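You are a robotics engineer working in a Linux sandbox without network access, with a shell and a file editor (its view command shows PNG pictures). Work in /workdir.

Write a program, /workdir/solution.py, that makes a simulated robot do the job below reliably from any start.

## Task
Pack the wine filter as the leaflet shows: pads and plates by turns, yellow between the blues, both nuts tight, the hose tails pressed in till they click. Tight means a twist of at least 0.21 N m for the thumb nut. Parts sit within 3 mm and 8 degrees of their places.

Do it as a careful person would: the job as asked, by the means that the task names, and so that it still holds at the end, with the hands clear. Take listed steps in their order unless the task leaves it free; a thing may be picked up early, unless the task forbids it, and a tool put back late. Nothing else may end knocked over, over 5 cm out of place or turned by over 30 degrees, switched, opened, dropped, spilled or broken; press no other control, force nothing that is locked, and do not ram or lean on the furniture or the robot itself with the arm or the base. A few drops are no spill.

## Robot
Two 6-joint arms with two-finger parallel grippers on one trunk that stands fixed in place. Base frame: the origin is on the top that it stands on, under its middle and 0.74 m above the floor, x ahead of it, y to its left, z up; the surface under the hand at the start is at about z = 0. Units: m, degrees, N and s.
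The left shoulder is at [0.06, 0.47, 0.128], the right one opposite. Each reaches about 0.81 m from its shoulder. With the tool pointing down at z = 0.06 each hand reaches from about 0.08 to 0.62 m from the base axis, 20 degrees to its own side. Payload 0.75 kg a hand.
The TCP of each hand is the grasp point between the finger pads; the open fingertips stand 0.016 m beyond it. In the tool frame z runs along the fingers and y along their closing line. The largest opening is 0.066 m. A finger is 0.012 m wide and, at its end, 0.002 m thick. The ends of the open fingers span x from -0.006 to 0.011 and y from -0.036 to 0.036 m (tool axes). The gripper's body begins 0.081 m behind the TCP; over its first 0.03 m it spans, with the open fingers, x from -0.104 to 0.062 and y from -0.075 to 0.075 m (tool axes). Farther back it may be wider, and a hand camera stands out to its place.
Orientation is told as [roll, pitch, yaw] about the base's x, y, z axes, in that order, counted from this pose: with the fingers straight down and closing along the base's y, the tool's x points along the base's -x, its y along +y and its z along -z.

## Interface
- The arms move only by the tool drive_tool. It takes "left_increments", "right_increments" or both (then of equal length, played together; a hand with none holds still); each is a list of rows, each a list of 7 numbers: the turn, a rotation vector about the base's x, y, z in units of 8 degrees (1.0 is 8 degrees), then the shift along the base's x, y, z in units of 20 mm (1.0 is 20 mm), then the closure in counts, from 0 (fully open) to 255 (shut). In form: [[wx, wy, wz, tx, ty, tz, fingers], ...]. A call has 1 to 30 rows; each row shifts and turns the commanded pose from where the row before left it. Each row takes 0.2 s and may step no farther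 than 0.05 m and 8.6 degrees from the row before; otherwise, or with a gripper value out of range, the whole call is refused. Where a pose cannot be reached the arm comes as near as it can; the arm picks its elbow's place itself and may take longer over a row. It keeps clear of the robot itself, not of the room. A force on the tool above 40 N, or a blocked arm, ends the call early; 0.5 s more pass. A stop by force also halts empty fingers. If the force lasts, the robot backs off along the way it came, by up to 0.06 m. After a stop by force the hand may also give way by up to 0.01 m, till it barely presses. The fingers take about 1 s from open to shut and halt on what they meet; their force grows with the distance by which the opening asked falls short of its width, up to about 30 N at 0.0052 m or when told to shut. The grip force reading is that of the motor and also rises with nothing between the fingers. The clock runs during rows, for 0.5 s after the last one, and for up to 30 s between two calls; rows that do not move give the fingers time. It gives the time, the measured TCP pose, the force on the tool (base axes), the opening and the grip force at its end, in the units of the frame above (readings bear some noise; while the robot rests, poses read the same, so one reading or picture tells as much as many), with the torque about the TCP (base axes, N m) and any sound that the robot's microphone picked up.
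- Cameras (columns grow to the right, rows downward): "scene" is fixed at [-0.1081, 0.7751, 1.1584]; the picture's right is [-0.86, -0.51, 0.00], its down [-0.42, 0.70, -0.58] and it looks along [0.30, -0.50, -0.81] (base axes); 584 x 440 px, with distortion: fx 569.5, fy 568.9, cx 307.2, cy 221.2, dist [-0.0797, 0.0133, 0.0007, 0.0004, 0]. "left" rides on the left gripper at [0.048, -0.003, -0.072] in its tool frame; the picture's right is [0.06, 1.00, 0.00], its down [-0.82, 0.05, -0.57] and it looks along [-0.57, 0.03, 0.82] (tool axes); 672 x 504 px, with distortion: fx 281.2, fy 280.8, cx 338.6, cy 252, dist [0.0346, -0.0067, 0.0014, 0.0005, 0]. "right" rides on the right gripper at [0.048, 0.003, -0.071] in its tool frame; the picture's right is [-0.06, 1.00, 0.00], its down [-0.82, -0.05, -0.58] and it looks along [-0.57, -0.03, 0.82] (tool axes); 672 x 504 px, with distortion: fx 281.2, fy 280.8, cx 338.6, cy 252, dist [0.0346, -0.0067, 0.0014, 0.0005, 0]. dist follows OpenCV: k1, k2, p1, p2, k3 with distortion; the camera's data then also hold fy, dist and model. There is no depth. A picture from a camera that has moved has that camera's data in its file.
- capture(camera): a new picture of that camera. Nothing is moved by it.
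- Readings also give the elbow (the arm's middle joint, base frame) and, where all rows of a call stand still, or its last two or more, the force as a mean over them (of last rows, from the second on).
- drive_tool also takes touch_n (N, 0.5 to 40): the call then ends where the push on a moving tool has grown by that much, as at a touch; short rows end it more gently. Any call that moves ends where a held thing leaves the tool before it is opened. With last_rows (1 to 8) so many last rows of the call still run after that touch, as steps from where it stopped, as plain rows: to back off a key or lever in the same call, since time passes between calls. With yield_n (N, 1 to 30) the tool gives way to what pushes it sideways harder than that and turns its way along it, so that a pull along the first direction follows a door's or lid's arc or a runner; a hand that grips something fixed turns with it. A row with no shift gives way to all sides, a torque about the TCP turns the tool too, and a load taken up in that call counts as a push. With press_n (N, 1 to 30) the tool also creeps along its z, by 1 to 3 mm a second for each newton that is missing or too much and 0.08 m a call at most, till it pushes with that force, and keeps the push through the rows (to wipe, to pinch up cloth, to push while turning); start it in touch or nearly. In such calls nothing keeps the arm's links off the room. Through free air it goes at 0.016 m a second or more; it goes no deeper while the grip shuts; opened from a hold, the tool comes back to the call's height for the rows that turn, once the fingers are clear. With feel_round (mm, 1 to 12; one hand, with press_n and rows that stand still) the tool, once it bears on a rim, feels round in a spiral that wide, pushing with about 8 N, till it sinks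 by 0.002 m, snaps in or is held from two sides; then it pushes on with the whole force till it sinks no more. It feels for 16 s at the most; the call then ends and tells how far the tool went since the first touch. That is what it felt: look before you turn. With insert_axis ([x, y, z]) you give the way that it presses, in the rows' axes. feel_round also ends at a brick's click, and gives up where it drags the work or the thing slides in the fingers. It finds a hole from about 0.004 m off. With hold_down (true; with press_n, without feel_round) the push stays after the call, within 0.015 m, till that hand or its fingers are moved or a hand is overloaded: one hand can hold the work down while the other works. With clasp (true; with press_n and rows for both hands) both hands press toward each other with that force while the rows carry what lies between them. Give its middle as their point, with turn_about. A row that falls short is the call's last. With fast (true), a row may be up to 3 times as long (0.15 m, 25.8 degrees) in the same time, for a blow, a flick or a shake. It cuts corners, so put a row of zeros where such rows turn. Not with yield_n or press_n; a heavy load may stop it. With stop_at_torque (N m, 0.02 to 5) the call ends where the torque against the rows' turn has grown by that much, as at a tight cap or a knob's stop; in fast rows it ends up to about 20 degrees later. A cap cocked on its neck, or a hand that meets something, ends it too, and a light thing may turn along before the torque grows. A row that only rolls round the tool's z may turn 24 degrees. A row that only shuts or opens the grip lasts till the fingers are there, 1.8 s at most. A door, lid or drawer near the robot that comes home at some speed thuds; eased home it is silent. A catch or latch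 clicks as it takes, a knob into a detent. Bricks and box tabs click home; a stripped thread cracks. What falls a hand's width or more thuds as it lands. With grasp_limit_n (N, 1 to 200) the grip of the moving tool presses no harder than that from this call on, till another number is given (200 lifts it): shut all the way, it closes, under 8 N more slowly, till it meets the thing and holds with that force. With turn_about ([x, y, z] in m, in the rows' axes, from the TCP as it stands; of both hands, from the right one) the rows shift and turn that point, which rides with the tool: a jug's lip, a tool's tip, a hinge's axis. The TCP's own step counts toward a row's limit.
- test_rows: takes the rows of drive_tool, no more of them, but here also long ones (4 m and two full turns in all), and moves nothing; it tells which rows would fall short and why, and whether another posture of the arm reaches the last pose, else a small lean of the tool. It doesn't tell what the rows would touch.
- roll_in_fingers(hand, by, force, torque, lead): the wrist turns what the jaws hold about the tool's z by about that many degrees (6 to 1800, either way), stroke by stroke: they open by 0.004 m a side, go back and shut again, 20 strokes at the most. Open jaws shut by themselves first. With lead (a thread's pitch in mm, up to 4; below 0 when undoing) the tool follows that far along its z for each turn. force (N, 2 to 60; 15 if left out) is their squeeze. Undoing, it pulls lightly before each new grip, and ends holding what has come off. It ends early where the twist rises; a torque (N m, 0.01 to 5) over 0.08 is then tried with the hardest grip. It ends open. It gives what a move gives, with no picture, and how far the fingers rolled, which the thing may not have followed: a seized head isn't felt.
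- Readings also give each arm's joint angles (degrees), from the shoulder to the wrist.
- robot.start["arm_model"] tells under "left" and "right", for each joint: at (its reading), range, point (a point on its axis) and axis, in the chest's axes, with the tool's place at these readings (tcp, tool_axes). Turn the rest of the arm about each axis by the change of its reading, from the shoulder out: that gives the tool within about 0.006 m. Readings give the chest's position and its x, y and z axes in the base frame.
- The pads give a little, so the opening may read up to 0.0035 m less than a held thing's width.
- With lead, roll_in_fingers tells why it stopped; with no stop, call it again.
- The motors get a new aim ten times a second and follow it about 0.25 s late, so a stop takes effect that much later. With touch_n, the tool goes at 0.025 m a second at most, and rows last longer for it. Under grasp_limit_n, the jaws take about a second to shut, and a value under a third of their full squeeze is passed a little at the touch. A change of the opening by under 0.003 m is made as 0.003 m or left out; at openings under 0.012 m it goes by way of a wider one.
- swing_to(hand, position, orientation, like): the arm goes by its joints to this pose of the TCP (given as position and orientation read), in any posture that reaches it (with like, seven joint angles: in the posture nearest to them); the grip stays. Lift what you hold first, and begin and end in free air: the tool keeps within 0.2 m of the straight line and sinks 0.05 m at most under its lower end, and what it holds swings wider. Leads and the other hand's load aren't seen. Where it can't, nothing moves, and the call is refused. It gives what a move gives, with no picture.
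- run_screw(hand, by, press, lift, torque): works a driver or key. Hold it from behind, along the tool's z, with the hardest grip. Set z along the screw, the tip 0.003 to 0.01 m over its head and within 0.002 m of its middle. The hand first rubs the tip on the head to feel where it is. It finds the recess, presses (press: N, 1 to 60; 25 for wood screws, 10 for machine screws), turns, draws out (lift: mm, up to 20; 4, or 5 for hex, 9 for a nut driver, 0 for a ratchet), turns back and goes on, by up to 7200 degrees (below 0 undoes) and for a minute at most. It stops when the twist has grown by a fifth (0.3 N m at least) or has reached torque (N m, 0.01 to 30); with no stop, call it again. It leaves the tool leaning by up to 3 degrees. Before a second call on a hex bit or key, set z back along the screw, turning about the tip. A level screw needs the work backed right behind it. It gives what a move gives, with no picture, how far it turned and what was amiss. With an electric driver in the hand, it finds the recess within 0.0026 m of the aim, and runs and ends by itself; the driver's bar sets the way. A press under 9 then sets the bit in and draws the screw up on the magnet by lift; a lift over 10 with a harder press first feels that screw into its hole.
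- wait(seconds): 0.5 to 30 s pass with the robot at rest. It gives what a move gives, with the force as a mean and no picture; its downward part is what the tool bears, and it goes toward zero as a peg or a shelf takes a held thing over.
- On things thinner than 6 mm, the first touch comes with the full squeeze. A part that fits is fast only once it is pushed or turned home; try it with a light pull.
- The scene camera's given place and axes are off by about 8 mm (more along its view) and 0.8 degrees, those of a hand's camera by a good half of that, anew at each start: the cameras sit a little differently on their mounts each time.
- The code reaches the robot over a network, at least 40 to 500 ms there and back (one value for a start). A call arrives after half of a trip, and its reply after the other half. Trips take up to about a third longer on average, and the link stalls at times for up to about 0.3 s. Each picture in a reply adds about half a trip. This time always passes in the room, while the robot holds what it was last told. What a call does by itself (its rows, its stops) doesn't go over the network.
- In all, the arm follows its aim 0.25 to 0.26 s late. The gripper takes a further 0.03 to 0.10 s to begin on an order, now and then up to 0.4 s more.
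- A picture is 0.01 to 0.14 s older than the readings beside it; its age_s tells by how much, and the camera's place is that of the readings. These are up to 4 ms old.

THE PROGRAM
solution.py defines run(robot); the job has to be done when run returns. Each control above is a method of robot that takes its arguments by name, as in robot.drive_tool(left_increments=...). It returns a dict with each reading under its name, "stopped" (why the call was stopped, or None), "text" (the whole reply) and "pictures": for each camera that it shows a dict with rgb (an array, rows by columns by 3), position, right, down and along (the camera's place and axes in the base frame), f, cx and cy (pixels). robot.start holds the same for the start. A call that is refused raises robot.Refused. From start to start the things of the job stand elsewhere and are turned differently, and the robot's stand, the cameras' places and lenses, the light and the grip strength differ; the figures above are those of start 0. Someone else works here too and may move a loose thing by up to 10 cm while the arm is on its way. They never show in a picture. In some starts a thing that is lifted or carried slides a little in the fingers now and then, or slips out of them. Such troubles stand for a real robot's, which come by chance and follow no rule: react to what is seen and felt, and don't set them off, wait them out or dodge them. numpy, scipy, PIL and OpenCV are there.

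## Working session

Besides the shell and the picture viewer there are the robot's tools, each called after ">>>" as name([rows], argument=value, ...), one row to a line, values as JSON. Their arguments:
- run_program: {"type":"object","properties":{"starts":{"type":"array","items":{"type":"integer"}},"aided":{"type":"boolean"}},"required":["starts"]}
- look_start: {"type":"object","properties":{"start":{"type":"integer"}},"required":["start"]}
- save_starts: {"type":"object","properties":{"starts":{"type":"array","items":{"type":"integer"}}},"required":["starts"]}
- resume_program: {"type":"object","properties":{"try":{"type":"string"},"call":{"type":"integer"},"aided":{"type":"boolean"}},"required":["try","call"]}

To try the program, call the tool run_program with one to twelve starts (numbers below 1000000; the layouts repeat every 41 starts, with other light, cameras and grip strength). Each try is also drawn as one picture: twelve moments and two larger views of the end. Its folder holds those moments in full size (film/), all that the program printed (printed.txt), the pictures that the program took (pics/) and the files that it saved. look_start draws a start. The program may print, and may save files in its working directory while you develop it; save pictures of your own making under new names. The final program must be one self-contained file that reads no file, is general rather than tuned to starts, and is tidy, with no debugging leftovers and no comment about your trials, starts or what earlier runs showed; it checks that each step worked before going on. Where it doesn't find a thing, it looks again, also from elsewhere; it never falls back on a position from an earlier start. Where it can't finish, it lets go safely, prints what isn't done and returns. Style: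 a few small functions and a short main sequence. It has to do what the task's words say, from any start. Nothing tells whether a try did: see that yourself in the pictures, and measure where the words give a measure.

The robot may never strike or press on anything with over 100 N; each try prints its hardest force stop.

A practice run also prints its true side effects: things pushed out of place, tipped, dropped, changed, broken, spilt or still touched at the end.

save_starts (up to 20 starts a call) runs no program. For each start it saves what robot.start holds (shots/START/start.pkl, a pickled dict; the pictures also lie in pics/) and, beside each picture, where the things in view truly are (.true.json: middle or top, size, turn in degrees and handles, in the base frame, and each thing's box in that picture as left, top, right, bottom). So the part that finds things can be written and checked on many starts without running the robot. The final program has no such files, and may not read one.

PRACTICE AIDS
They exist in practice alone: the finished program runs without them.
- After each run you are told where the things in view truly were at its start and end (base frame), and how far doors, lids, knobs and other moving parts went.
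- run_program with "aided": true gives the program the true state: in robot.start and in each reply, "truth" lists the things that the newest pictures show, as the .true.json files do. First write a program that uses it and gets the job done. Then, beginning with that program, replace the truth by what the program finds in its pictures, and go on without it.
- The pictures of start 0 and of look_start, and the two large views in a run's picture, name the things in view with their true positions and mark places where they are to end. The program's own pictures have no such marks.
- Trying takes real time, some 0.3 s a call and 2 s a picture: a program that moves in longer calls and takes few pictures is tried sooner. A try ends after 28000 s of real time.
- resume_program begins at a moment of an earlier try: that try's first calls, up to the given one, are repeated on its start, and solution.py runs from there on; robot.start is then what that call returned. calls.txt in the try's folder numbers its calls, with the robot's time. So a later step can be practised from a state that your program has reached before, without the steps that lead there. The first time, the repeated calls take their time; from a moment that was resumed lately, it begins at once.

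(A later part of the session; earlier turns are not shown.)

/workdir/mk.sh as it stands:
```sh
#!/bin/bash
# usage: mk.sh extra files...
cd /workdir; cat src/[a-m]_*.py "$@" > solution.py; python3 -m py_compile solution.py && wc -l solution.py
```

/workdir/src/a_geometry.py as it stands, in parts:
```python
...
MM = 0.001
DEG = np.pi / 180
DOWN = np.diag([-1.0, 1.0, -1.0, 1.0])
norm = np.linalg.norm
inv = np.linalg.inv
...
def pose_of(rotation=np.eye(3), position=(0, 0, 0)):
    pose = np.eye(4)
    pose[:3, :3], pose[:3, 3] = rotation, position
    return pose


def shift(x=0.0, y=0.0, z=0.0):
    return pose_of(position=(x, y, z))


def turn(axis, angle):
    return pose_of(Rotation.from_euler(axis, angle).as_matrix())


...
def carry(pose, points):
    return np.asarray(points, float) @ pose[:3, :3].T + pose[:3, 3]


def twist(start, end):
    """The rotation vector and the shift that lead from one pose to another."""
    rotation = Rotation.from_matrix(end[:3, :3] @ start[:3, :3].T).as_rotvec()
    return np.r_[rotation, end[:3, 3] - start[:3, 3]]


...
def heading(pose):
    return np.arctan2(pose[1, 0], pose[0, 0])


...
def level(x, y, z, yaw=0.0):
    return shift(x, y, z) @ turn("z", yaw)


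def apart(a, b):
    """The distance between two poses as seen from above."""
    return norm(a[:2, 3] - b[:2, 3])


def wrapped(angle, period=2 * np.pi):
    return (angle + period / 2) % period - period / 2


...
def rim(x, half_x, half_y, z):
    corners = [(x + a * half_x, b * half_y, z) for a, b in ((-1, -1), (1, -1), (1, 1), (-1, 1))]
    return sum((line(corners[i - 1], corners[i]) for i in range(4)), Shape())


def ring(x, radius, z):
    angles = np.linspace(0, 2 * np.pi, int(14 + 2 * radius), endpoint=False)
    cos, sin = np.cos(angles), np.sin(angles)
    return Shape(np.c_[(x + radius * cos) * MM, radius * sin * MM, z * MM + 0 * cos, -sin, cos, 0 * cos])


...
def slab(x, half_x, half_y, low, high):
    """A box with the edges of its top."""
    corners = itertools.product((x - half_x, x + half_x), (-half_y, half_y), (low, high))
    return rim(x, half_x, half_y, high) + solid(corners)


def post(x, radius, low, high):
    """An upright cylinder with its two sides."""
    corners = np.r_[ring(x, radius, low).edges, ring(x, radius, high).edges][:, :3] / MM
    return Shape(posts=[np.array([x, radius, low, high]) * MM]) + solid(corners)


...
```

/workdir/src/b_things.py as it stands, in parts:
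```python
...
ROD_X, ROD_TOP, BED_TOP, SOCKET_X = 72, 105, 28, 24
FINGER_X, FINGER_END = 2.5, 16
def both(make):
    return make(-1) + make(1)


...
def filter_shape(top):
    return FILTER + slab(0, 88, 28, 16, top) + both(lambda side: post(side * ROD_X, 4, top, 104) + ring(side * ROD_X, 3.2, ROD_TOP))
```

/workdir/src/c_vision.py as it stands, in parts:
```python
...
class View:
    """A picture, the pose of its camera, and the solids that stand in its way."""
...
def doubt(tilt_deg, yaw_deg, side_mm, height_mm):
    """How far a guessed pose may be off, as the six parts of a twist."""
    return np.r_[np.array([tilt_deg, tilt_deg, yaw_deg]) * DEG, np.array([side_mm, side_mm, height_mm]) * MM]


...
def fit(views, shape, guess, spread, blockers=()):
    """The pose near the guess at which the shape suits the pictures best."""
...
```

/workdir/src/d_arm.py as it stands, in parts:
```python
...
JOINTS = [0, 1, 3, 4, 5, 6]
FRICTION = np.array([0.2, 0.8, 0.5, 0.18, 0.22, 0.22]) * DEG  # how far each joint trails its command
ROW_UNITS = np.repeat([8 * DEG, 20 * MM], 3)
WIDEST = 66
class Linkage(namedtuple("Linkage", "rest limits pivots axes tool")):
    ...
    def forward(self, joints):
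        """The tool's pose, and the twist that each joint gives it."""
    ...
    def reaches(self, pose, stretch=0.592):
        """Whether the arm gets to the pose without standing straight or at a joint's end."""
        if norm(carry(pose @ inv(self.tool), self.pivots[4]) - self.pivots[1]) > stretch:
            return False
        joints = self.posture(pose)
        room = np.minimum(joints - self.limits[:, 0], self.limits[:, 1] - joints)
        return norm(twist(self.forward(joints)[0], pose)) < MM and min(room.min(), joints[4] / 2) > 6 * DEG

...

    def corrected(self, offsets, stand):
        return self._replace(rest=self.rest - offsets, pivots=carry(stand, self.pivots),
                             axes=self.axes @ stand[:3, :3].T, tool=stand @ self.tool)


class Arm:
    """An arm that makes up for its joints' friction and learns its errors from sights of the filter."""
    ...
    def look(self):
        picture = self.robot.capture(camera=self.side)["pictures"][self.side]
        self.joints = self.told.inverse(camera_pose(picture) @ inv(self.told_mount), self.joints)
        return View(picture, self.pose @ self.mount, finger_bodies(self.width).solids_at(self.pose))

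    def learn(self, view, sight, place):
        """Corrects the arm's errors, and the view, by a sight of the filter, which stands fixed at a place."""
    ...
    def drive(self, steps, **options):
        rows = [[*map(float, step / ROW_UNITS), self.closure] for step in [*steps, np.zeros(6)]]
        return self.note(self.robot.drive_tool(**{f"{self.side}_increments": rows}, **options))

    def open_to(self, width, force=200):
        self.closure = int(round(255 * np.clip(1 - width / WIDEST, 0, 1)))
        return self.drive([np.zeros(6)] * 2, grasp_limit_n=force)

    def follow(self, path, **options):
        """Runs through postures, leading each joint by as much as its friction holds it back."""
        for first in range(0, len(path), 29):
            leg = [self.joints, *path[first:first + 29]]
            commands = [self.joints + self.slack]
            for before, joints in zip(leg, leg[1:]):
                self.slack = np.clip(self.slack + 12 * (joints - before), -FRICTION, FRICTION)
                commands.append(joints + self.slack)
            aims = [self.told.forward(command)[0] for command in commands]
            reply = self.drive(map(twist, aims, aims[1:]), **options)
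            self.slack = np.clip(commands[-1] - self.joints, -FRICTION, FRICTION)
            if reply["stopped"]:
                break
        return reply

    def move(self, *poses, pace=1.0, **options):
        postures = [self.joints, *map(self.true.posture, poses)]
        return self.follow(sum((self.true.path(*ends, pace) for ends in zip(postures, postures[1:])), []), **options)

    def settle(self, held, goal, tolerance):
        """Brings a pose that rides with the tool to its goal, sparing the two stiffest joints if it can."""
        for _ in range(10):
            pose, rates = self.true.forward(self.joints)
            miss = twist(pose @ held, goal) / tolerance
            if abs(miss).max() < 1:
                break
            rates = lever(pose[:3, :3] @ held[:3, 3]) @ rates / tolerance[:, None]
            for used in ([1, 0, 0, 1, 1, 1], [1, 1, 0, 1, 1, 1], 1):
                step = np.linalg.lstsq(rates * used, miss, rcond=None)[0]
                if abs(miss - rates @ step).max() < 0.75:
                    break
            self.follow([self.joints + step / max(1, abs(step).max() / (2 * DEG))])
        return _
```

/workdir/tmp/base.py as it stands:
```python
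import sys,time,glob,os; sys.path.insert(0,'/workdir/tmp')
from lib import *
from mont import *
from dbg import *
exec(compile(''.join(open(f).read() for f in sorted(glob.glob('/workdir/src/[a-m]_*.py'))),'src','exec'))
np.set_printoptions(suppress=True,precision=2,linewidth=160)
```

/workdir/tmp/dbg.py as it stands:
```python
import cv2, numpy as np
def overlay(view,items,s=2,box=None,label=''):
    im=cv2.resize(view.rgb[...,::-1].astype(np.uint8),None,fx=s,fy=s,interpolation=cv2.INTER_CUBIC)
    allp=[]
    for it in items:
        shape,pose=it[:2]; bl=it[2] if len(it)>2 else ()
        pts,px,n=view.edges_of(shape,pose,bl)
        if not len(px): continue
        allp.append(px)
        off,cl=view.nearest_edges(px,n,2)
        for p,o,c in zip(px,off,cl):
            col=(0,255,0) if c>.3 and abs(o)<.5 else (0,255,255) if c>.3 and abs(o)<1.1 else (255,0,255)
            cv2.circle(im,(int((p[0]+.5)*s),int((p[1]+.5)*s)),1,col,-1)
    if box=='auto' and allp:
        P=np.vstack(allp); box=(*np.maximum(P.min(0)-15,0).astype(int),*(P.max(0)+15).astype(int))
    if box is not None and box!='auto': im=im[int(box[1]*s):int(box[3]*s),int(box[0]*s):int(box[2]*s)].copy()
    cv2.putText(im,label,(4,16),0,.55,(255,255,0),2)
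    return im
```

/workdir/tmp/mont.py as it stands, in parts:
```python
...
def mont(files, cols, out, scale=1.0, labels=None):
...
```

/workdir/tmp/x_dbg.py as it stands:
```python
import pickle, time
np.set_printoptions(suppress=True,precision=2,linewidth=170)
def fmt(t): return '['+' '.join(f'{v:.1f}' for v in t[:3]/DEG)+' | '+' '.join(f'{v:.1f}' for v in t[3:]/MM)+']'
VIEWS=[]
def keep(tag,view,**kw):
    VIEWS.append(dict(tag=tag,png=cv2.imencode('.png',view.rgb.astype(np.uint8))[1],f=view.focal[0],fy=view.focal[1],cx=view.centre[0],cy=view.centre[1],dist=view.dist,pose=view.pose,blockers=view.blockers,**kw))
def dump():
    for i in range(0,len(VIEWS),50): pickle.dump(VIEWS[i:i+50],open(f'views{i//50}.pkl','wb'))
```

```bash
cd /workdir; cat >> src/b_things.py <<'E'
def plate_shape(thickness):
    return slab(0, 88, 28, 0, thickness) + rim(0, 88, 28, 0) + both(lambda side: ring(side * ROD_X, 5, thickness))


def drum(x, radius, low, high):
    return post(x, radius, low, high) + ring(x, radius, low) + ring(x, radius, high)


# A part's origin is the middle of its underside. It is gripped across its width, with the fingertips at a height.
Kind = namedtuple("Kind", "name shape length width thickness fingertips")
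PAD = Kind("filter pad", plate_shape(4), 176, 56, 4, -3)
BLUE = Kind("blue filter plate", plate_shape(8), 176, 56, 8, -2)
YELLOW = BLUE._replace(name="yellow filter plate")
PRESSURE = Kind("pressure plate", plate_shape(12) + both(lambda side: drum(side * SOCKET_X, 9, 12, 24) + ring(side * SOCKET_X, 5.5, 24)), 176, 56, 12, -1)
WASHER = Kind("thick washer", drum(0, 12, 0, 4) + ring(0, 4.5, 4), 24, 24, 4, -2)
NUT = Kind("thumb nut", drum(0, 15, 0, 16) + ring(0, 4, 16), 30, 30, 16, 3)
TAIL = Kind("hose tail", drum(0, 9, 11, 23) + post(0, 5.5, 23, 44) + ring(0, 4.5, 48), 18, 18, 48, 14)


E
python3 - <<'E'
p='/workdir/src/d_arm.py'; s=open(p).read()
s=s.replace('''FRICTION = np.array([0.2, 0.8, 0.5, 0.18, 0.22, 0.22]) * DEG  # how far each joint trails its command
''','')
s=s.replace('''            commands = [self.joints + self.slack]
            for before, joints in zip(leg, leg[1:]):
                self.slack = np.clip(self.slack + 12 * (joints - before), -FRICTION, FRICTION)
''','''            commands = [self.joints + self.slack]
            for before, joints in zip(leg, leg[1:]):
                self.slack = np.clip(self.slack + 8 * (joints - before), *self.told.friction(joints))
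''')
s=s.replace("np.clip(commands[-1] - self.joints, -FRICTION, FRICTION)","np.clip(commands[-1] - self.joints, *self.told.friction(self.joints, 0.3))")
s=s.replace('''    def corrected(self''','''    def friction(self, joints, stuck=0.0):
        """The band within which the joints' commands may lie off them without moving them."""
        load = norm((self.forward(joints)[0][:3, 3] - self.pivots[1])[:2]) / 0.5
        return (-np.array([0.13, 1.5 * load, 0.4, 0.1, 0.15, 0.1]) - stuck) * DEG, (np.array([0.13, 0.4, 0.4, 0.1, 0.15, 0.1]) + stuck) * DEG

    def corrected(self''')
open(p,'w').write(s)
E
cat > tmp/x_e3.py <<'E'
def vantage(arm,point,yaw,distance):
    for lean in np.arange(0,70,10)*DEG:
        away=np.arctan2(*(point-arm.true.pivots[1])[1::-1])
        pose=shift(*point)@turn('z',away)@turn('y',-lean)@turn('z',yaw-away)@DOWN@shift(z=-distance)
        if arm.true.reaches(pose): return pose
def run(robot):
    arms=[Arm(robot,'left'),Arm(robot,'right')]
    park=lambda a:a.move(shift(.27,a.sign*.36,.22)@DOWN)
    for a in arms: park(a)
    rng=np.random.default_rng(0); a=arms[1]
    def plain(P,tol,gain):
        for n in range(12):
            e=twist(a.pose,P)
            if abs(e/tol).max()<1: break
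            a.drive([e*gain])
        return n
    def pulse(P,tol,gain):
        for n in range(12):
            e=twist(a.pose,P)
            if abs(e/tol).max()<1: break
            J=a.true.forward(a.joints)[1]; k=J@(np.array([0,0,0,.8,.8,.8])*DEG)
            a.drive([k+e*gain,-k])
        return n
    for name,fn,g in(('plain',plain,.7),('plain',plain,.4),('pulse',pulse,.6)):
        for k in range(5):
            P=shift(*rng.uniform(-.02,.02,2))@vantage(a,np.array([.31,-.03,.1]),-70*DEG,.04)
            park(a); a.move(shift(z=.02)@P,P); e0=twist(P,a.pose); a.move(P); e00=twist(P,a.pose)
            n=fn(P,doubt(.8,.25,.35,2),g); e1=twist(P,a.pose); P1=a.pose; o=[]
            for i in range(3):
                rates=a.true.forward(a.joints)[1]; dq=np.zeros(6); dq[1]=-.003/rates[5,1]
                a.follow([a.joints+dq*t for t in(.5,1)]); o.append(twist(P1,a.pose)[3:]/MM)
            print(name,g,e0[3:]/MM,e00[3:]/MM,n,fmt(e1),'dip',*np.round(o,1))
E
./mk.sh tmp/x_dbg.py tmp/x_e3.py
```

```text
561 solution.py
```

>>> run_program(starts=[0])

```text
start 0: the program ran to its end; ended at 324 s after 227 calls; force stops 1, the hardest at 56 N; side effects: none; picture: runs/008_start0/film.png
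truly, at the start (base frame, m): filter pad middle [0.311, 0.392, 0.018], turned -110.0 degrees; blue filter plate middle [0.196, -0.267, 0.02], turned -83.0 degrees; filter pad middle [0.393, 0.363, 0.018], turned -110.0 degrees; yellow filter plate middle [0.369, -0.247, 0.02], turned -83.0 degrees; filter pad middle [0.474, 0.333, 0.018], turned -110.0 degrees; blue filter plate middle [0.282, -0.257, 0.02], turned -83.0 degrees; filter pad middle [0.556, 0.304, 0.018], turned -110.0 degrees; pressure plate middle [0.455, -0.236, 0.028], turned -83.0 degrees; thick washer middle [0.204, 0.088, 0.018], turned -75.0 degrees; thick washer middle [0.243, -0.059, 0.018], turned -75.0 degrees; thumb nut middle [0.189, 0.144, 0.016], turned -75.0 degrees; hose tail middle [0.217, 0.038, 0.033], turned -75.0 degrees; thumb nut middle [0.275, -0.123, 0.016], turned 164.0 degrees; hose tail middle [0.229, -0.009, 0.033], turned -75.0 degrees; fittings block middle [0.223, 0.015, 0.01], turned -75.0 degrees; plate rest middle [0.325, -0.252, 0.008], turned -83.0 degrees
truly, at the end (base frame, m): filter pad middle [0.311, 0.392, 0.018], turned -110.0 degrees; blue filter plate middle [0.196, -0.267, 0.02], turned -83.0 degrees; filter pad middle [0.393, 0.363, 0.018], turned -110.0 degrees; yellow filter plate middle [0.369, -0.247, 0.02], turned -83.0 degrees; filter pad middle [0.474, 0.333, 0.018], turned -110.0 degrees; blue filter plate middle [0.282, -0.257, 0.02], turned -83.0 degrees; filter pad middle [0.556, 0.304, 0.018], turned -110.0 degrees; pressure plate middle [0.455, -0.236, 0.028], turned -83.0 degrees; thick washer middle [0.204, 0.088, 0.018], turned -75.0 degrees; thick washer middle [0.243, -0.059, 0.018], turned -75.0 degrees; thumb nut middle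 [0.189, 0.144, 0.016], turned -75.0 degrees; hose tail middle [0.217, 0.038, 0.033], turned -75.0 degrees; thumb nut middle [0.275, -0.123, 0.016], turned 164.0 degrees; hose tail middle [0.229, -0.009, 0.033], turned -75.0 degrees; fittings block middle [0.223, 0.015, 0.01], turned -75.0 degrees; plate rest middle [0.325, -0.252, 0.008], turned -83.0 degrees
plain 0.7 [ 0.82 -0.29 -1.2 ] [-1.48  0.31 -5.6 ] 11 [0.2 0.2 0.2 | -1.4 0.8 0.7] dip [  0.5  -0.2 -14.9] [  0.4  -0.1 -30.6] [  0.4  -1.  -43.1]
plain 0.7 [ -3.34  -0.06 -10.9 ] [-1.74 -0.56 -7.7 ] 2 [-0.1 -0.0 -0.1 | -0.3 -0.1 -0.7] dip [-0.1  1.  -6.7] [  0.1   1.7 -13.8] [ -0.4   1.9 -20.7]
plain 0.7 [0.07 0.09 5.9 ] [-0.03  0.09 -5.1 ] 11 [0.8 -0.5 -0.0 | 0.9 1.3 5.1] dip [ -0.3  -0.6 -16.9] [ -0.5  -0.7 -33.1] [ -1.1  -0.5 -47.4]
plain 0.7 [-0.97 -1.88 -1.6 ] [0.03 0.52 0.9 ] 11 [0.1 -0.2 -0.4 | 0.0 0.3 1.1] dip [-1.1 -2.4 -8.5] [ -1.3  -2.8 -15.3] [ -1.7  -3.4 -22. ]
plain 0.7 [-2.14 -3.    4.4 ] [-0.34 -1.3  -5.3 ] 11 [0.1 0.0 -0.1 | 0.2 -0.0 0.2] dip [-1.  -0.8 -0.8] [-1.  -1.5 -2.2] [-1.7 -2.3 -3.6]
plain 0.4 [-0.13 -1.61  0.9 ] [-1.13  1.09 -0.5 ] 6 [0.3 -0.1 0.2 | 0.2 0.2 0.4] dip [ -0.5  -1.1 -10.6] [ -0.7  -2.3 -20.4] [ -0.7  -2.9 -29.1]
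plain 0.4 [-2.   -0.34 -6.8 ] [-0.3  -0.54 -4.1 ] 11 [0.2 -0.2 -0.0 | 0.2 -0.8 1.8] dip [ -0.2   0.7 -15.5] [ -1.   -0.5 -34.2] [ -2.4  -1.6 -52.9]
plain 0.4 [ -3.19   0.67 -11.6 ] [-1.09  1.07 -9.  ] 8 [0.2 -0.0 -0.0 | -0.1 -0.1 0.9] dip [-0.4 -0.7 -9.3] [ -0.7  -1.  -18.7] [ -1.5  -2.4 -30.9]
plain 0.4 [-2.43 -1.26 -3.6 ] [-1.13  0.54 -3.7 ] 4 [-0.2 0.2 0.1 | 0.2 -0.1 -1.6] dip [ 0.2  0.9 -7.3] [  1.    1.3 -12.1] [  1.1   1.8 -17.3]
plain 0.4 [-1.89 -0.01 -5.5 ] [-0.89  0.39 -2.7 ] 6 [0.3 -0.1 -0.1 | 0.2 -0.3 1.2] dip [ -0.4  -0.4 -12.9] [ -1.3  -1.8 -28.1] [ -2.5  -2.8 -43.3]
pulse 0.6 [-0.23  1.63 -8.8 ] [-3.63 -0.47 -5.2 ] 11 [0.0 -0.0 -0.2 | 0.6 -0.6 -1.1] dip [-0.9  0.8 -1.3] [-1.5  1.3 -1.6] [-2.8  2.3 -2.5]
pulse 0.6 [-2.12 -1.49 -0.1 ] [-0.82  1.01 -1.5 ] 11 [0.2 -0.0 -0.1 | -0.1 1.3 0.7] dip [-0.4  0.4 -0.4] [-0.4  0.4 -1.9] [-1.3  0.6 -3.8]
pulse 0.6 [ 1.48 -3.65 -5.3 ] [ 0.28 -3.55 -5.4 ] 10 [0.1 0.0 0.1 | 0.3 -0.3 0.4] dip [ 1.5 -0.9 -9.8] [  1.8  -0.8 -16.5] [  2.1  -1.6 -25.6]
pulse 0.6 [ 0.11 -2.03  3.9 ] [ 0.81 -0.63 -6.4 ] 11 [0.0 -0.0 -0.1 | 0.0 -0.3 0.4] dip [ 0.4 -0.4 -2.3] [-0.  -1.7 -5.4] [-0.6 -1.9 -7.1]
pulse 0.6 [-0.32 -2.62 -0.1 ] [-0.52 -2.72 -5.2 ] 3 [-0.2 0.0 -0.1 | -0.2 -0.1 -2.0] dip [ 1.7  1.6 -0.1] [ 1.8  1.6 -0.1] [ 2.5  1.8 -0. ]
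```

```bash
cd /workdir; python3 - <<'E'
p='/workdir/src/d_arm.py'; s=open(p).read()
s=s.replace("            self.slack = np.clip(commands[-1] - self.joints, *self.told.friction(self.joints, 0.3))\n","")
a=s.index('    def friction'); b=s.index('    def corrected')
s=s[:a]+'''    def friction(self, joints):
        """The band within which the joints' commands may lie off them without moving them."""
        reach = norm((self.forward(joints)[0][:3, 3] - self.pivots[1])[:2])
        return -np.array([0.12, 3 * reach, 0.3, 0.1, 0.1, 0.1]) * DEG, np.array([0.12, 0.1, 0.3, 0.1, 0.1, 0.1]) * DEG

'''+s[b:]
open(p,'w').write(s)
p='/workdir/tmp/x_e3.py'; s=open(p).read()
s=s.replace("(('plain',plain,.7),('plain',plain,.4),('pulse',pulse,.6))","(('settle',lambda P,t,g:a.settle(np.eye(4),P,t),0),)*2+(('all',allj,0),)*2").replace("[.31,-.03,.1]","[.29,-.05,.125]")
s=s.replace("    def pulse","""    def allj(P,tol,gain):
        for n in range(12):
            if abs(twist(a.pose,P)/tol).max()<1: break
            a.move(P)
        return n
    def pulse""")
open(p,'w').write(s)
E
./mk.sh tmp/x_dbg.py tmp/x_e3.py
```

```text
565 solution.py
```

>>> run_program(starts=[0], aided=true)

```text
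start 0: the program ran to its end; ended at 348 s after 226 calls; force stops 0; side effects: none; picture: runs/009_start0/film.png
truly, at the start (base frame, m): filter pad middle [0.311, 0.392, 0.018], turned -110.0 degrees; blue filter plate middle [0.196, -0.267, 0.02], turned -83.0 degrees; filter pad middle [0.393, 0.363, 0.018], turned -110.0 degrees; yellow filter plate middle [0.369, -0.247, 0.02], turned -83.0 degrees; filter pad middle [0.474, 0.333, 0.018], turned -110.0 degrees; blue filter plate middle [0.282, -0.257, 0.02], turned -83.0 degrees; filter pad middle [0.556, 0.304, 0.018], turned -110.0 degrees; pressure plate middle [0.455, -0.236, 0.028], turned -83.0 degrees; thick washer middle [0.204, 0.088, 0.018], turned -75.0 degrees; thick washer middle [0.243, -0.059, 0.018], turned -75.0 degrees; thumb nut middle [0.189, 0.144, 0.016], turned -75.0 degrees; hose tail middle [0.217, 0.038, 0.033], turned -75.0 degrees; thumb nut middle [0.275, -0.123, 0.016], turned 164.0 degrees; hose tail middle [0.229, -0.009, 0.033], turned -75.0 degrees; fittings block middle [0.223, 0.015, 0.01], turned -75.0 degrees; plate rest middle [0.325, -0.252, 0.008], turned -83.0 degrees
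truly, at the end (base frame, m): filter pad middle [0.311, 0.392, 0.018], turned -110.0 degrees; blue filter plate middle [0.196, -0.267, 0.02], turned -83.0 degrees; filter pad middle [0.393, 0.363, 0.018], turned -110.0 degrees; yellow filter plate middle [0.369, -0.247, 0.02], turned -83.0 degrees; filter pad middle [0.474, 0.333, 0.018], turned -110.0 degrees; blue filter plate middle [0.282, -0.257, 0.02], turned -83.0 degrees; filter pad middle [0.556, 0.304, 0.018], turned -110.0 degrees; pressure plate middle [0.455, -0.236, 0.028], turned -83.0 degrees; thick washer middle [0.204, 0.088, 0.018], turned -75.0 degrees; thick washer middle [0.243, -0.059, 0.018], turned -75.0 degrees; thumb nut middle [0.189, 0.144, 0.016], turned -75.0 degrees; hose tail middle [0.217, 0.038, 0.033], turned -75.0 degrees; thumb nut middle [0.275, -0.123, 0.016], turned 164.0 degrees; hose tail middle [0.229, -0.009, 0.033], turned -75.0 degrees; fittings block middle [0.223, 0.015, 0.01], turned -75.0 degrees; plate rest middle [0.325, -0.252, 0.008], turned -83.0 degrees
.6  1.3 -6.9] [ 0.5  1.6 -9.2]
settle 0 [-0.83  0.09  3.4 ] [ 1.27 -0.61  0.3 ] 9 [0.2 -0.3 -0.1 | 0.9 -0.9 1.6] dip [-0.1 -0.  -6.6] [ 0.3  0.3 -7.3] [  0.3  -0.4 -12. ]
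settle 0 [-1.17 -0.38  0.1 ] [ 0.13  0.42 -3.9 ] 9 [0.4 -0.2 -0.0 | 0.5 -0.1 1.3] dip [ 1.2  0.2 -1.8] [ 0.9 -0.  -6. ] [ 1.3  0.5 -8.2]
settle 0 [-0.14 -0.7   5.2 ] [ 0.06  0.2  -9.6 ] 9 [0.4 -0.2 -0.1 | -0.7 -0.0 -0.7] dip [-0.1  0.8 -5.5] [ 0.3  1.3 -6. ] [  0.1   1.1 -13.3]
settle 0 [ 1.97 -2.01 -3.1 ] [-1.03 -0.11 -2.7 ] 4 [-0.1 0.1 0.1 | 0.2 0.1 -0.4] dip [ 0.1  1.5 -0.4] [ 0.8  1.9 -3.4] [ 0.9  2.5 -7.5]
settle 0 [ 1.3   1.26 -0.6 ] [ 1.   -1.34 -0.7 ] 3 [0.6 -0.1 -0.1 | -0.1 -0.2 -0.3] dip [ 0.7  0.6 -5.3] [ 0.8  0.3 -6.9] [  0.4  -0.3 -11.2]
settle 0 [ 1.61 -0.93 -5.5 ] [-0.69  0.27 -1.2 ] 7 [0.2 -0.0 -0.0 | 0.1 -0.3 1.3] dip [ 1.2  0.1 -3.8] [ 1.9  1.2 -5.4] [  1.5   0.5 -10.6]
settle 0 [ 2.87 -2.86  2.1 ] [-1.23  0.84 -1.1 ] 9 [0.9 -0.1 -0.1 | 0.2 0.6 0.4] dip [-0.1 -0.2 -3.9] [ 0.2  0.8 -7.8] [  0.1   0.2 -10. ]
settle 0 [ 0.71 -0.91 -3.1 ] [-0.69  0.69 -1.2 ] 9 [0.2 0.3 -0.1 | -1.1 0.5 0.2] dip [-0.   0.2 -4.2] [-0.   0.3 -8.5] [ 0.   0.3 -9.7]
all 0 [ 2.57  0.63 -3.2 ] [0.07 0.03 0.2 ] 0 [0.1 -0.1 -0.0 | 0.1 0.0 0.2] dip [-0.7 -0.1 -5.2] [-0.7  0.4 -6.8] [ -0.7  -0.1 -11.3]
all 0 [ 2.28 -2.79 -1.3 ] [-0.12 -0.19 -1.6 ] 0 [-0.3 0.1 -0.1 | -0.1 -0.2 -1.6] dip [-0.5  1.1 -5.6] [-1.   1.6 -7.9] [ -1.3   1.1 -12.4]
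all 0 [ 0.18 -1.75 -2.7 ] [-0.42 -0.05 -0.9 ] 2 [0.0 -0.1 -0.1 | 0.3 -0.3 -0.3] dip [-0.7  0.7 -2.8] [-0.2  1.9 -3.2] [-0.7  1.7 -9.3]
all 0 [-1.59 -2.13  3.8 ] [-0.49  0.67 -9.8 ] 3 [-0.1 -0.1 0.1 | 0.1 0.1 -0.5] dip [-0.2  0.3 -3.8] [ 0.1  1.  -6.1] [ 0.4  1.7 -9.7]
all 0 [ 0.18 -4.32  3.4 ] [ 0.78  1.48 -7.9 ] 3 [-0.2 0.0 0.1 | 0.2 0.3 -1.7] dip [-0.1  0.4 -2.9] [-0.2  1.1 -4.5] [ 0.1  1.2 -6.7]
all 0 [-3.44 -4.06 -2.2 ] [ 1.66  0.14 -1.4 ] 4 [-0.1 0.4 -0.1 | 0.3 0.3 -1.4] dip [ 1.1  0.6 -1.6] [ 0.8  0.3 -6.7] [ 0.9  0.9 -7.5]
all 0 [ 0.1  -1.56 -3.4 ] [-0.8  -0.16  0.2 ] 4 [-0.1 0.1 -0.2 | -0.0 -0.2 -0.3] dip [-0.1  1.1 -1. ] [-0.1  1.4 -5.8] [ -0.3   0.9 -11.7]
all 0 [-0.71 -0.51 -3.1 ] [-0.31  0.29 -2.5 ] 8 [0.1 0.0 -0.0 | -0.1 -0.3 -0.1] dip [ 0.2 -0.  -3.9] [ 0.3  0.2 -5.8] [  0.3  -0.  -10.1]
all 0 [ 0.87 -1.78  4.4 ] [-0.83 -0.28 -6.4 ] 6 [0.2 -0.0 0.1 | 0.2 0.3 0.3] dip [-0.6 -1.1 -3.7] [-0.6 -1.4 -8.2] [ -0.4  -0.5 -10.3]
all 0 [-0.36 -1.21 -1.2 ] [-0.06  0.19 -1.7 ] 0 [-0.4 0.1 0.1 | -0.1 0.2 -1.7] dip [ 0.1 -0.2 -3.3] [-0.8 -1.4 -7.2] [ -0.4  -1.  -10.7]
```

```bash
cd /workdir; python3 - <<'E'
p='/workdir/src/d_arm.py'; s=open(p).read()
a=s.index('    def settle')
s=s[:a]+'''    def settle(self, pose, tolerance):
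        """Moves to the pose again and again, till the jerky joints have come to rest near enough."""
        for _ in range(8):
            if (abs(twist(self.pose, pose)) < tolerance).all():
                break
            self.move(pose)

    def drawn_in(self, pose):
        """The pose, shifted toward the shoulder till it is within reach."""
        inward = self.true.pivots[1][:2] - pose[:2, 3]
        poses = [shift(*inward * part) @ pose for part in np.arange(0, 0.4, 0.02)]
        return next((pose for pose in poses if self.true.reaches(pose, 0.6)), pose)

    def travel(self, goal, height=0.16):
        """Goes to a pose over the top of everything, and in front of the leaflet."""
        stops = [self.drawn_in(pose_of(pose[:3, :3], (min(pose[0, 3], 0.42), pose[1, 3], max(pose[2, 3], height))))
                 for pose in (self.pose, goal)]
        self.move(*stops if apart(self.pose, goal) > 0.03 else (), goal)

    def vantage(self, point, yaw, distance):
        """A pose, as upright as can be reached, from which the tool points at a point."""
        away = np.arctan2(*(point - self.true.pivots[1])[1::-1])
        poses = [level(*point, away) @ turn("y", -lean * DEG) @ turn("z", yaw - away) @ DOWN @ shift(z=-distance)
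                 for lean in range(0, 70, 10)]
        return next(filter(self.true.reaches, poses), None)

    def park(self):
        self.travel(shift(0.27, self.sign * 0.38, 0.2) @ DOWN)


'''
open(p,'w').write(s)
E
cat > tmp/x_e4.py <<'E'
def truth(robot,name):
    th=robot.start['truth']; th=th['things'] if isinstance(th,dict) else th
    return [level(*t['centre'][:2],t['foot_top_z'][0],t['yaw']*DEG) for t in th if t['name']==name]
def facing(pose,yaw):
    return pose if abs(wrapped(heading(pose)-yaw))<np.pi/2 else pose@turn('z',np.pi)
def grip_pose(kind,pitch=0):
    return shift(z=(kind.fingertips+5)*MM)@turn('y',pitch*DEG)@DOWN@shift(-FINGER_X*MM*(kind.length>100),0,(5-FINGER_END)*MM)
def pick(a,kind,place,G,force):
    a.open_to(kind.width+12)
    for h,sp in((80,doubt(1,3,6,3)),(22,doubt(1,1,2,2))):
        a.travel(shift(z=h*MM)@place@G); v=a.look(); f=fit([v],kind.shape,place,sp)
        print(' look',h,fmt(twist(place,f.pose)),round(f.support,2)); keep(f'look{h}',v,fit=f.pose,kind=kind.name)
        place=level(*f.pose[:3,3],heading(f.pose if kind.length>100 else place))
    a.settle(shift(z=16*MM)@place@G,doubt(1,.6,1,3)); a.move(shift(z=3*MM)@place@G,pace=.25); a.settle(place@G,doubt(1,.6,1,1))
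    print(' at',fmt(twist(place@G,a.pose)),a.force)
    r=a.open_to(0,force); held=inv(a.pose)@place; print(' width',a.width,r[a.side+'_grip_force'])
    a.move(shift(z=.05)@a.pose,pace=.5)
    return measure(a,kind,held)
def measure(a,kind,held,tag='held'):
    v=a.look(); f=fit([v],kind.shape,a.pose@held,doubt(2,2,2,2)); new=inv(a.pose)@f.pose
    print(' ',tag,fmt(twist(held,new)),round(f.support,2),a.width); keep(tag,v,fit=f.pose,kind=kind.name,tool=a.pose)
    return new
def sight(a,F,top,sp,tag='cal'):
    v=a.look(); f=fit([v],filter_shape(top),F,sp)
    print(a.side,tag,fmt(twist(F,f.pose)),round(f.support,2)); keep(tag,v,fit=f.pose,top=top); return v,f
def run(robot):
  try:
    L,R=arms=[Arm(robot,'left'),Arm(robot,'right')]; F=level(.322,.036,0,92*DEG)
    for a in arms: a.park()
    for a in arms:
        for k,(yaw,d) in enumerate(((0,.2),(-a.sign*90,.12),(a.sign*75,.12))):
            a.travel(a.vantage(F[:3,3]+(0,0,.05),yaw*DEG,d)); a.learn(*sight(a,F,28,doubt(3,5,12,10) if k==0 else doubt(2,2,5,5)),F)
        a.park()
    top=28
    for kind,i in((PAD,0),(BLUE,0),(PAD,1),(YELLOW,0),(PAD,2),(BLUE,1),(PAD,3),(PRESSURE,0)):
        a=L if kind is PAD else R; print(kind.name)
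        G=grip_pose(kind,10*(a is R)); Fa=facing(F,a.sign*np.pi/2)
        held=pick(a,kind,facing(truth(robot,kind.name)[i],a.sign*np.pi/2),G,15 if kind is PAD else 200)
        at=lambda z:shift(z=z*MM)@Fa@inv(held)
        a.travel(at(120)); held=measure(a,kind,held,'hover')
        a.move(at(112),pace=.2); a.settle(at(108),doubt(.8,.25,.5,1.5))
        for k in range(6):
            z=(a.pose@held)[2,3]/MM; r=a.move(at(z-3),pace=.06); print('  ',fmt(twist(Fa,a.pose@held)),a.force,r['stopped'] or '')
            if (a.pose@held)[2,3]<.098: break
        h2=measure(a,kind,held,'dipped'); e=twist(Fa,a.pose@h2); print('  now',fmt(e))
        ends=carry(a.pose@h2,[[.072,0,0],[-.072,0,0]])[:,2]/MM; print('  ends',ends)
        if ends.max()>103: break
        held=h2; r=a.move(at(top+9),pace=.3); print('  down',fmt(twist(Fa,a.pose@held)),a.force,r['stopped'])
        r=a.open_to(66); print([l for l in r['text'].split('\n') if 'sound' in l or 'hear' in l]); top+=kind.thickness
        a.move(a.drawn_in(at(140))); a.learn(*sight(a,F,top,doubt(1,1,2,2)),F); a.park()
  finally: dump()
E
./mk.sh tmp/x_dbg.py tmp/x_e4.py
```

```text
593 solution.py
```

>>> run_program(starts=[0], aided=true)

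```text
start 0: the program ran to its end; ended at 329 s after 212 calls; force stops 0; side effects: wf pad3 is still touched; picture: runs/010_start0/film.png
truly, at the start (base frame, m): filter pad middle [0.311, 0.392, 0.018], turned -110.0 degrees; blue filter plate middle [0.196, -0.267, 0.02], turned -83.0 degrees; filter pad middle [0.393, 0.363, 0.018], turned -110.0 degrees; yellow filter plate middle [0.369, -0.247, 0.02], turned -83.0 degrees; filter pad middle [0.474, 0.333, 0.018], turned -110.0 degrees; blue filter plate middle [0.282, -0.257, 0.02], turned -83.0 degrees; filter pad middle [0.556, 0.304, 0.018], turned -110.0 degrees; pressure plate middle [0.455, -0.236, 0.028], turned -83.0 degrees; thick washer middle [0.204, 0.088, 0.018], turned -75.0 degrees; thick washer middle [0.243, -0.059, 0.018], turned -75.0 degrees; thumb nut middle [0.189, 0.144, 0.016], turned -75.0 degrees; hose tail middle [0.217, 0.038, 0.033], turned -75.0 degrees; thumb nut middle [0.275, -0.123, 0.016], turned 164.0 degrees; hose tail middle [0.229, -0.009, 0.033], turned -75.0 degrees; fittings block middle [0.223, 0.015, 0.01], turned -75.0 degrees; plate rest middle [0.325, -0.252, 0.008], turned -83.0 degrees
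truly, at the end (base frame, m): blue filter plate middle [0.325, 0.039, 0.038], turned -89.0 degrees; yellow filter plate middle [0.325, 0.04, 0.05], turned -89.0 degrees; blue filter plate middle [0.325, 0.039, 0.062], turned -89.0 degrees; filter pad middle [0.326, 0.037, 0.108], turned -89.0 degrees; pressure plate middle [0.455, -0.236, 0.028], turned -83.0 degrees; thick washer middle [0.204, 0.088, 0.018], turned -75.0 degrees; thick washer middle [0.243, -0.059, 0.018], turned -75.0 degrees; thumb nut middle [0.189, 0.144, 0.016], turned -75.0 degrees; hose tail middle [0.217, 0.038, 0.033], turned -75.0 degrees; thumb nut middle [0.275, -0.123, 0.016], turned 164.0 degrees; hose tail middle [0.229, -0.009, 0.033], turned -75.0 degrees; fittings block middle [0.223, 0.015, 0.01], turned -75.0 degrees; plate rest middle [0.325, -0.252, 0.008], turned -83.0 degrees; leaflet middle [0.625, -0.016, 0.133], turned -89.0 degrees; pad rest middle [0.433, 0.348, 0.008], turned -110.0 degrees
.4] [ 7.  10.8  0.7] 
   [0.3 -0.1 0.0 | 0.6 0.2 99.5] [5.7 8.9 3.2] 
   [-0.0 -0.1 0.0 | 0.2 0.1 95.6] [-0.3 -0.8  2.7] 
  dipped [-0.2 -0.0 -0.0 | -0.2 -0.0 -0.1] 0.95 55.0
  now [0.1 -0.2 -0.0 | 0.2 0.2 95.4]
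  ends [95.25 95.58]
  down [0.1 -0.3 0.1 | -0.0 -0.3 54.2] [1.8 2.6 3. ] None
[]
right cal [-0.4 0.3 0.1 | -0.3 -0.2 -1.1] 0.7
filter pad
 look 80 [-0.1 -0.1 1.1 | -2.8 -1.1 -0.5] 0.92
 look 22 [0.1 0.0 -0.0 | -0.4 0.0 -0.8] 0.93
 at [-0.1 -0.0 -0.1 | -0.0 0.4 0.3] [ 1.3 -0.9  3.4]
 width 55.199999999999996 15.4
  held [-0.0 0.0 -0.1 | -0.8 0.3 0.1] 0.94 55.199999999999996
  hover [-0.2 0.1 -0.0 | -0.1 -0.0 -0.0] 0.9 55.199999999999996
   [0.2 0.3 -0.1 | -1.1 0.2 103.7] [-6.8 11.8 -2.3] 
   [0.1 -0.1 -0.1 | 0.2 0.2 101.5] [ 0.3 -1.6  3.6] 
   [0.1 -0.2 0.2 | -0.2 0.3 97.1] [0.6 0.6 3.6] 
  dipped [0.3 0.0 -0.0 | 0.0 0.0 0.0] 0.91 55.199999999999996
  now [0.1 -0.5 0.3 | -0.3 0.0 97.2]
  ends [97.3  97.01]
  down [-0.0 0.1 -0.1 | 0.1 -0.5 63.9] [ 0.8 -1.1  3.3] None
[]
left cal [-0.4 0.4 0.1 | -0.1 -0.4 0.8] 0.75
blue filter plate
 look 80 [-0.2 -0.2 1.1 | -3.1 -3.4 -1.5] 0.93
 look 22 [-0.0 -0.0 0.0 | -0.4 0.3 -0.4] 0.93
 at [0.2 -0.0 0.4 | 0.0 0.2 0.2] [1.5 1.3 2.8]
 width 55.0 29.8
  held [-0.1 0.1 -0.1 | -0.6 -0.2 -0.5] 0.94 55.0
  hover [0.5 0.0 0.3 | -0.5 -0.0 2.8] 0.93 55.0
   [0.2 0.0 -0.1 | 0.0 1.5 104.6] [ 8.9 14.1  5.1] 
   [0.2 -0.2 -0.1 | -0.3 -1.0 102.0] [ 9.7 16.3  1.6] 
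   [0.0 -0.2 -0.0 | -0.1 -0.2 100.9] [-1.1 -2.9  0.8] 
   [-0.4 0.1 0.0 | 0.3 -0.3 94.0] [1.5 4.  3.4] 
  dipped [-0.1 -0.1 0.0 | -0.1 -0.0 -0.0] 0.88 55.0
  now [-0.3 0.1 -0.0 | 0.2 0.3 94.0]
  ends [94.39 93.65]
  down [-0.0 0.1 0.0 | -0.1 -1.1 66.3] [2.8 3.9 2. ] None
[]
right cal [0.0 0.1 0.1 | -0.2 -0.0 0.4] 0.76
filter pad
 look 80 [0.1 -0.1 1.0 | -3.1 -1.7 -1.3] 0.92
 look 22 [0.1 0.0 -0.0 | -0.3 0.2 -0.3] 0.93
 at [-0.3 -0.0 -0.0 | 0.2 0.4 -0.2] [0.1 0.3 0.6]
 width 55.199999999999996 12.7
  held [-0.4 -0.1 0.1 | -0.6 1.3 0.1] 0.94 55.199999999999996
  hover [-0.3 0.1 -0.0 | -0.2 -0.0 0.0] 0.9 55.199999999999996
   [-0.2 -0.1 -0.1 | 0.2 -0.8 104.2] [ 5.6 -7.8  6.4] 
   [-0.3 -0.2 -0.1 | 0.3 -0.8 104.1] [ 4.6 -7.3 10.9] 
   [-0.5 -0.3 -0.1 | 0.3 -0.8 104.2] [ 2.8 -4.3 12.1] 
   [-0.7 -0.0 -0.0 | 0.2 -0.8 104.1] [-2.9  3.9  6.6] 
   [-0.1 -0.4 0.0 | 0.1 -0.7 104.1] [-4.2  6.5  8.1] 
   [-0.4 -0.1 0.1 | -0.0 -0.8 103.1] [ 2.9 -5.7 17.1] 
  dipped [0.1 -0.2 0.1 | -0.1 0.1 -1.1] 0.91 55.199999999999996
  now [-0.0 -0.3 0.1 | 0.0 -0.6 104.3]
  ends [104.23 104.39]
```

```bash
cd /workdir; head -75 runs/010_start0/printed.txt | cut -c1-100; cat >> tmp/base.py <<'E'
def load(run):
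    V=[]
    for f in sorted(glob.glob(f'/workdir/runs/{run}/views*.pkl'),key=lambda f:int(f.split('views')[-1][:-4])): V+=pickle.load(open(f,'rb'))
    return V
def view_of(d): return View(dict(d,rgb=cv2.imdecode(d['png'],1)),d['pose'],d['blockers'])
KINDS={k.name:k for k in(PAD,BLUE,YELLOW,PRESSURE,WASHER,NUT,TAIL)}
def show(d,s=1,box=None,label=''):
    v=view_of(d); sh=KINDS[d['kind']].shape if 'kind' in d else filter_shape(d['top']) if 'top' in d else None
    return overlay(v,[(sh,d['fit'])] if sh and d.get('fit') is not None else [],s,box,label+' '+d['tag'])
E
cat > tmp/v3.py <<'E'
exec(open('tmp/base.py').read())
V=load('010_start0'); n=len(V)
mont([show(V[i],label=str(i)) for i in(1,4,n-11,n-10,n-8,n-7,n-6,n-2,n-1)],3,'tmp/m0.png')
E
python3 tmp/v3.py
```

```text
left cal [-0.8 1.2 -0.4 | -1.6 3.4 -0.9] 0.73
left cal [0.4 1.0 0.0 | -2.6 -1.5 2.3] 0.79
left cal [-0.4 0.1 0.0 | -0.7 -0.7 0.5] 0.87
right cal [-1.1 1.6 -1.1 | -0.3 -12.3 1.1] 0.72
right cal [-0.1 0.5 -0.0 | -1.5 1.7 1.5] 0.84
right cal [0.4 0.5 0.0 | -0.8 0.8 0.8] 0.87
filter pad
 look 80 [0.0 -0.0 1.1 | -5.3 -1.6 0.2] 0.92
 look 22 [-0.0 -0.1 0.0 | -0.3 -0.2 -0.1] 0.92
 at [0.1 -0.0 0.0 | 0.1 -0.1 0.4] [ 1.3 -0.7  3.9]
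 width 55.199999999999996 13.9
  held [0.1 0.1 0.0 | -0.7 1.2 0.3] 0.94 55.199999999999996
  hover [-0.3 0.1 0.0 | -0.1 -0.0 -0.0] 0.9 55.199999999999996
   [-0.0 0.3 0.2 | -0.7 0.5 103.9] [ 2.6 -3.   1.8] 
   [0.1 -0.1 0.1 | 0.2 0.3 103.2] [-0.5 -0.2  3.3] 
   [-0.0 -0.2 0.1 | 0.2 0.2 101.4] [ 0.9 -0.1  5.2] 
   [0.1 0.1 0.0 | 0.3 0.6 97.3] [-0.1  0.9  3.3] 
  dipped [0.5 0.1 -0.0 | -0.1 0.1 0.0] 0.89 55.199999999999996
  now [0.2 -0.4 0.1 | 0.1 0.2 97.3]
  ends [97.45 97.08]
  down [-0.2 -0.3 -0.1 | -0.1 1.0 37.9] [ 1.2 -1.3  3.2] None
[]
left cal [-0.3 -0.0 0.0 | 0.2 -0.9 1.6] 0.82
blue filter plate
 look 80 [-0.2 -0.2 1.0 | -3.2 -3.7 -1.2] 0.94
 look 22 [0.0 -0.1 -0.0 | -0.5 0.2 0.0] 0.94
 at [-0.2 -0.4 0.0 | 0.3 -0.3 0.2] [1.  0.  3.3]
 width 55.0 30.2
  held [-0.0 -0.0 -0.0 | -0.4 0.0 -0.5] 0.92 55.0
  hover [0.0 0.1 0.0 | -0.2 -0.0 0.0] 0.91 55.0
   [-0.3 0.1 0.1 | -0.1 -0.7 102.2] [ 7.2 12.   1.1] 
   [-0.3 0.2 -0.2 | -0.1 -1.0 100.6] [ 6.4 10.7  1.6] 
   [-0.1 -0.2 -0.1 | 0.7 -0.2 94.5] [ 9.9 14.7  1.5] 
  dipped [0.2 0.2 0.0 | -0.2 -0.0 -0.1] 0.89 55.0
  now [0.1 0.1 -0.1 | 0.5 -0.1 94.3]
  ends [94.07 94.44]
  down [0.0 0.1 0.0 | -1.2 -0.9 39.8] [1.7 1.7 3.7] None
[]
right cal [0.1 0.0 -0.1 | 0.0 -0.1 0.4] 0.78
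filter pad
 look 80 [0.0 0.1 1.1 | -4.5 -1.6 -0.1] 0.91
 look 22 [0.1 -0.1 -0.0 | -0.3 -0.1 -0.3] 0.93
 at [-0.1 -0.0 -0.1 | 0.5 -0.5 -0.5] [ 1.7 -1.   3.8]
 width 55.199999999999996 12.9
  held [-0.0 0.0 -0.0 | -0.5 -0.0 0.2] 0.93 55.199999999999996
  hover [-0.3 0.0 0.0 | -0.2 -0.0 0.1] 0.91 55.199999999999996
   [0.0 -0.2 0.1 | 0.1 0.4 105.4] [0.7 0.5 1.8] 
   [0.0 -0.2 0.0 | -0.0 0.1 103.0] [ 0.9 -0.8  3.4] 
   [0.0 0.3 0.0 | -0.4 0.1 98.6] [ 1.8 -2.3  1.7] 
   [0.1 -0.1 -0.1 | 0.3 0.4 96.8] [ 1.6 -0.8  3.3] 
  dipped [0.4 0.1 -0.0 | -0.2 0.1 0.0] 0.9 55.199999999999996
  now [0.2 -0.6 0.0 | 0.3 0.4 96.8]
  ends [96.96 96.62]
  down [-0.4 0.3 -0.2 | 0.0 0.6 49.0] [-0.5  0.1  3.7] None
[]
left cal [-0.2 -0.2 0.4 | 0.5 -0.1 0.8] 0.7
yellow filter plate
 look 80 [-0.3 -0.1 1.0 | -2.8 -2.7 -2.2] 0.92
 look 22 [-0.1 0.0 0.0 | -0.4 -0.0 -0.2] 0.95
 at [0.1 -0.3 -0.1 | 0.2 0.4 -0.2] [1.6 0.6 3.5]
 width 55.0 29.6
  held [0.0 -0.2 -0.0 | -0.2 -0.2 -0.2] 0.91 55.0
  hover [0.3 0.1 0.1 | -0.5 0.0 0.2] 0.89 55.0
   [-0.5 0.1 0.0 | -0.1 -1.0 101.4] [ -6.6 -11.9  -3.5] 
   [0.3 0.1 0.0 | 0.7 0.1 102.4] [ 7.  10.8  0.7] 
   [0.3 -0.1 0.0 | 0.6 0.2 99.5] [5.7 8.9 3.2] 
   [-0.0 -0.1 0.0 | 0.2 0.1 95.6] [-0.3 -0.8  2.7] 
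  dipped [-0.2 -0.0 -0.0 | -0.2 -0.0 -0.1] 0.95 55.0
  now [0.1 -0.2 -0.0 | 0.2 0.2 95.4]
  ends [95.25 95.58]
  down [0.1 -0.3 0.1 | -0.0 -0.3 54.2] [1.8 2.6 3. ] None
[]
right cal [-0.4 0.3 0.1 | -0.3 -0.2 -1.1] 0.7
filter pad
 look 80 [-0.1 -0.1 1.1 | -2.8 -1.1 -0.5] 0.92
```

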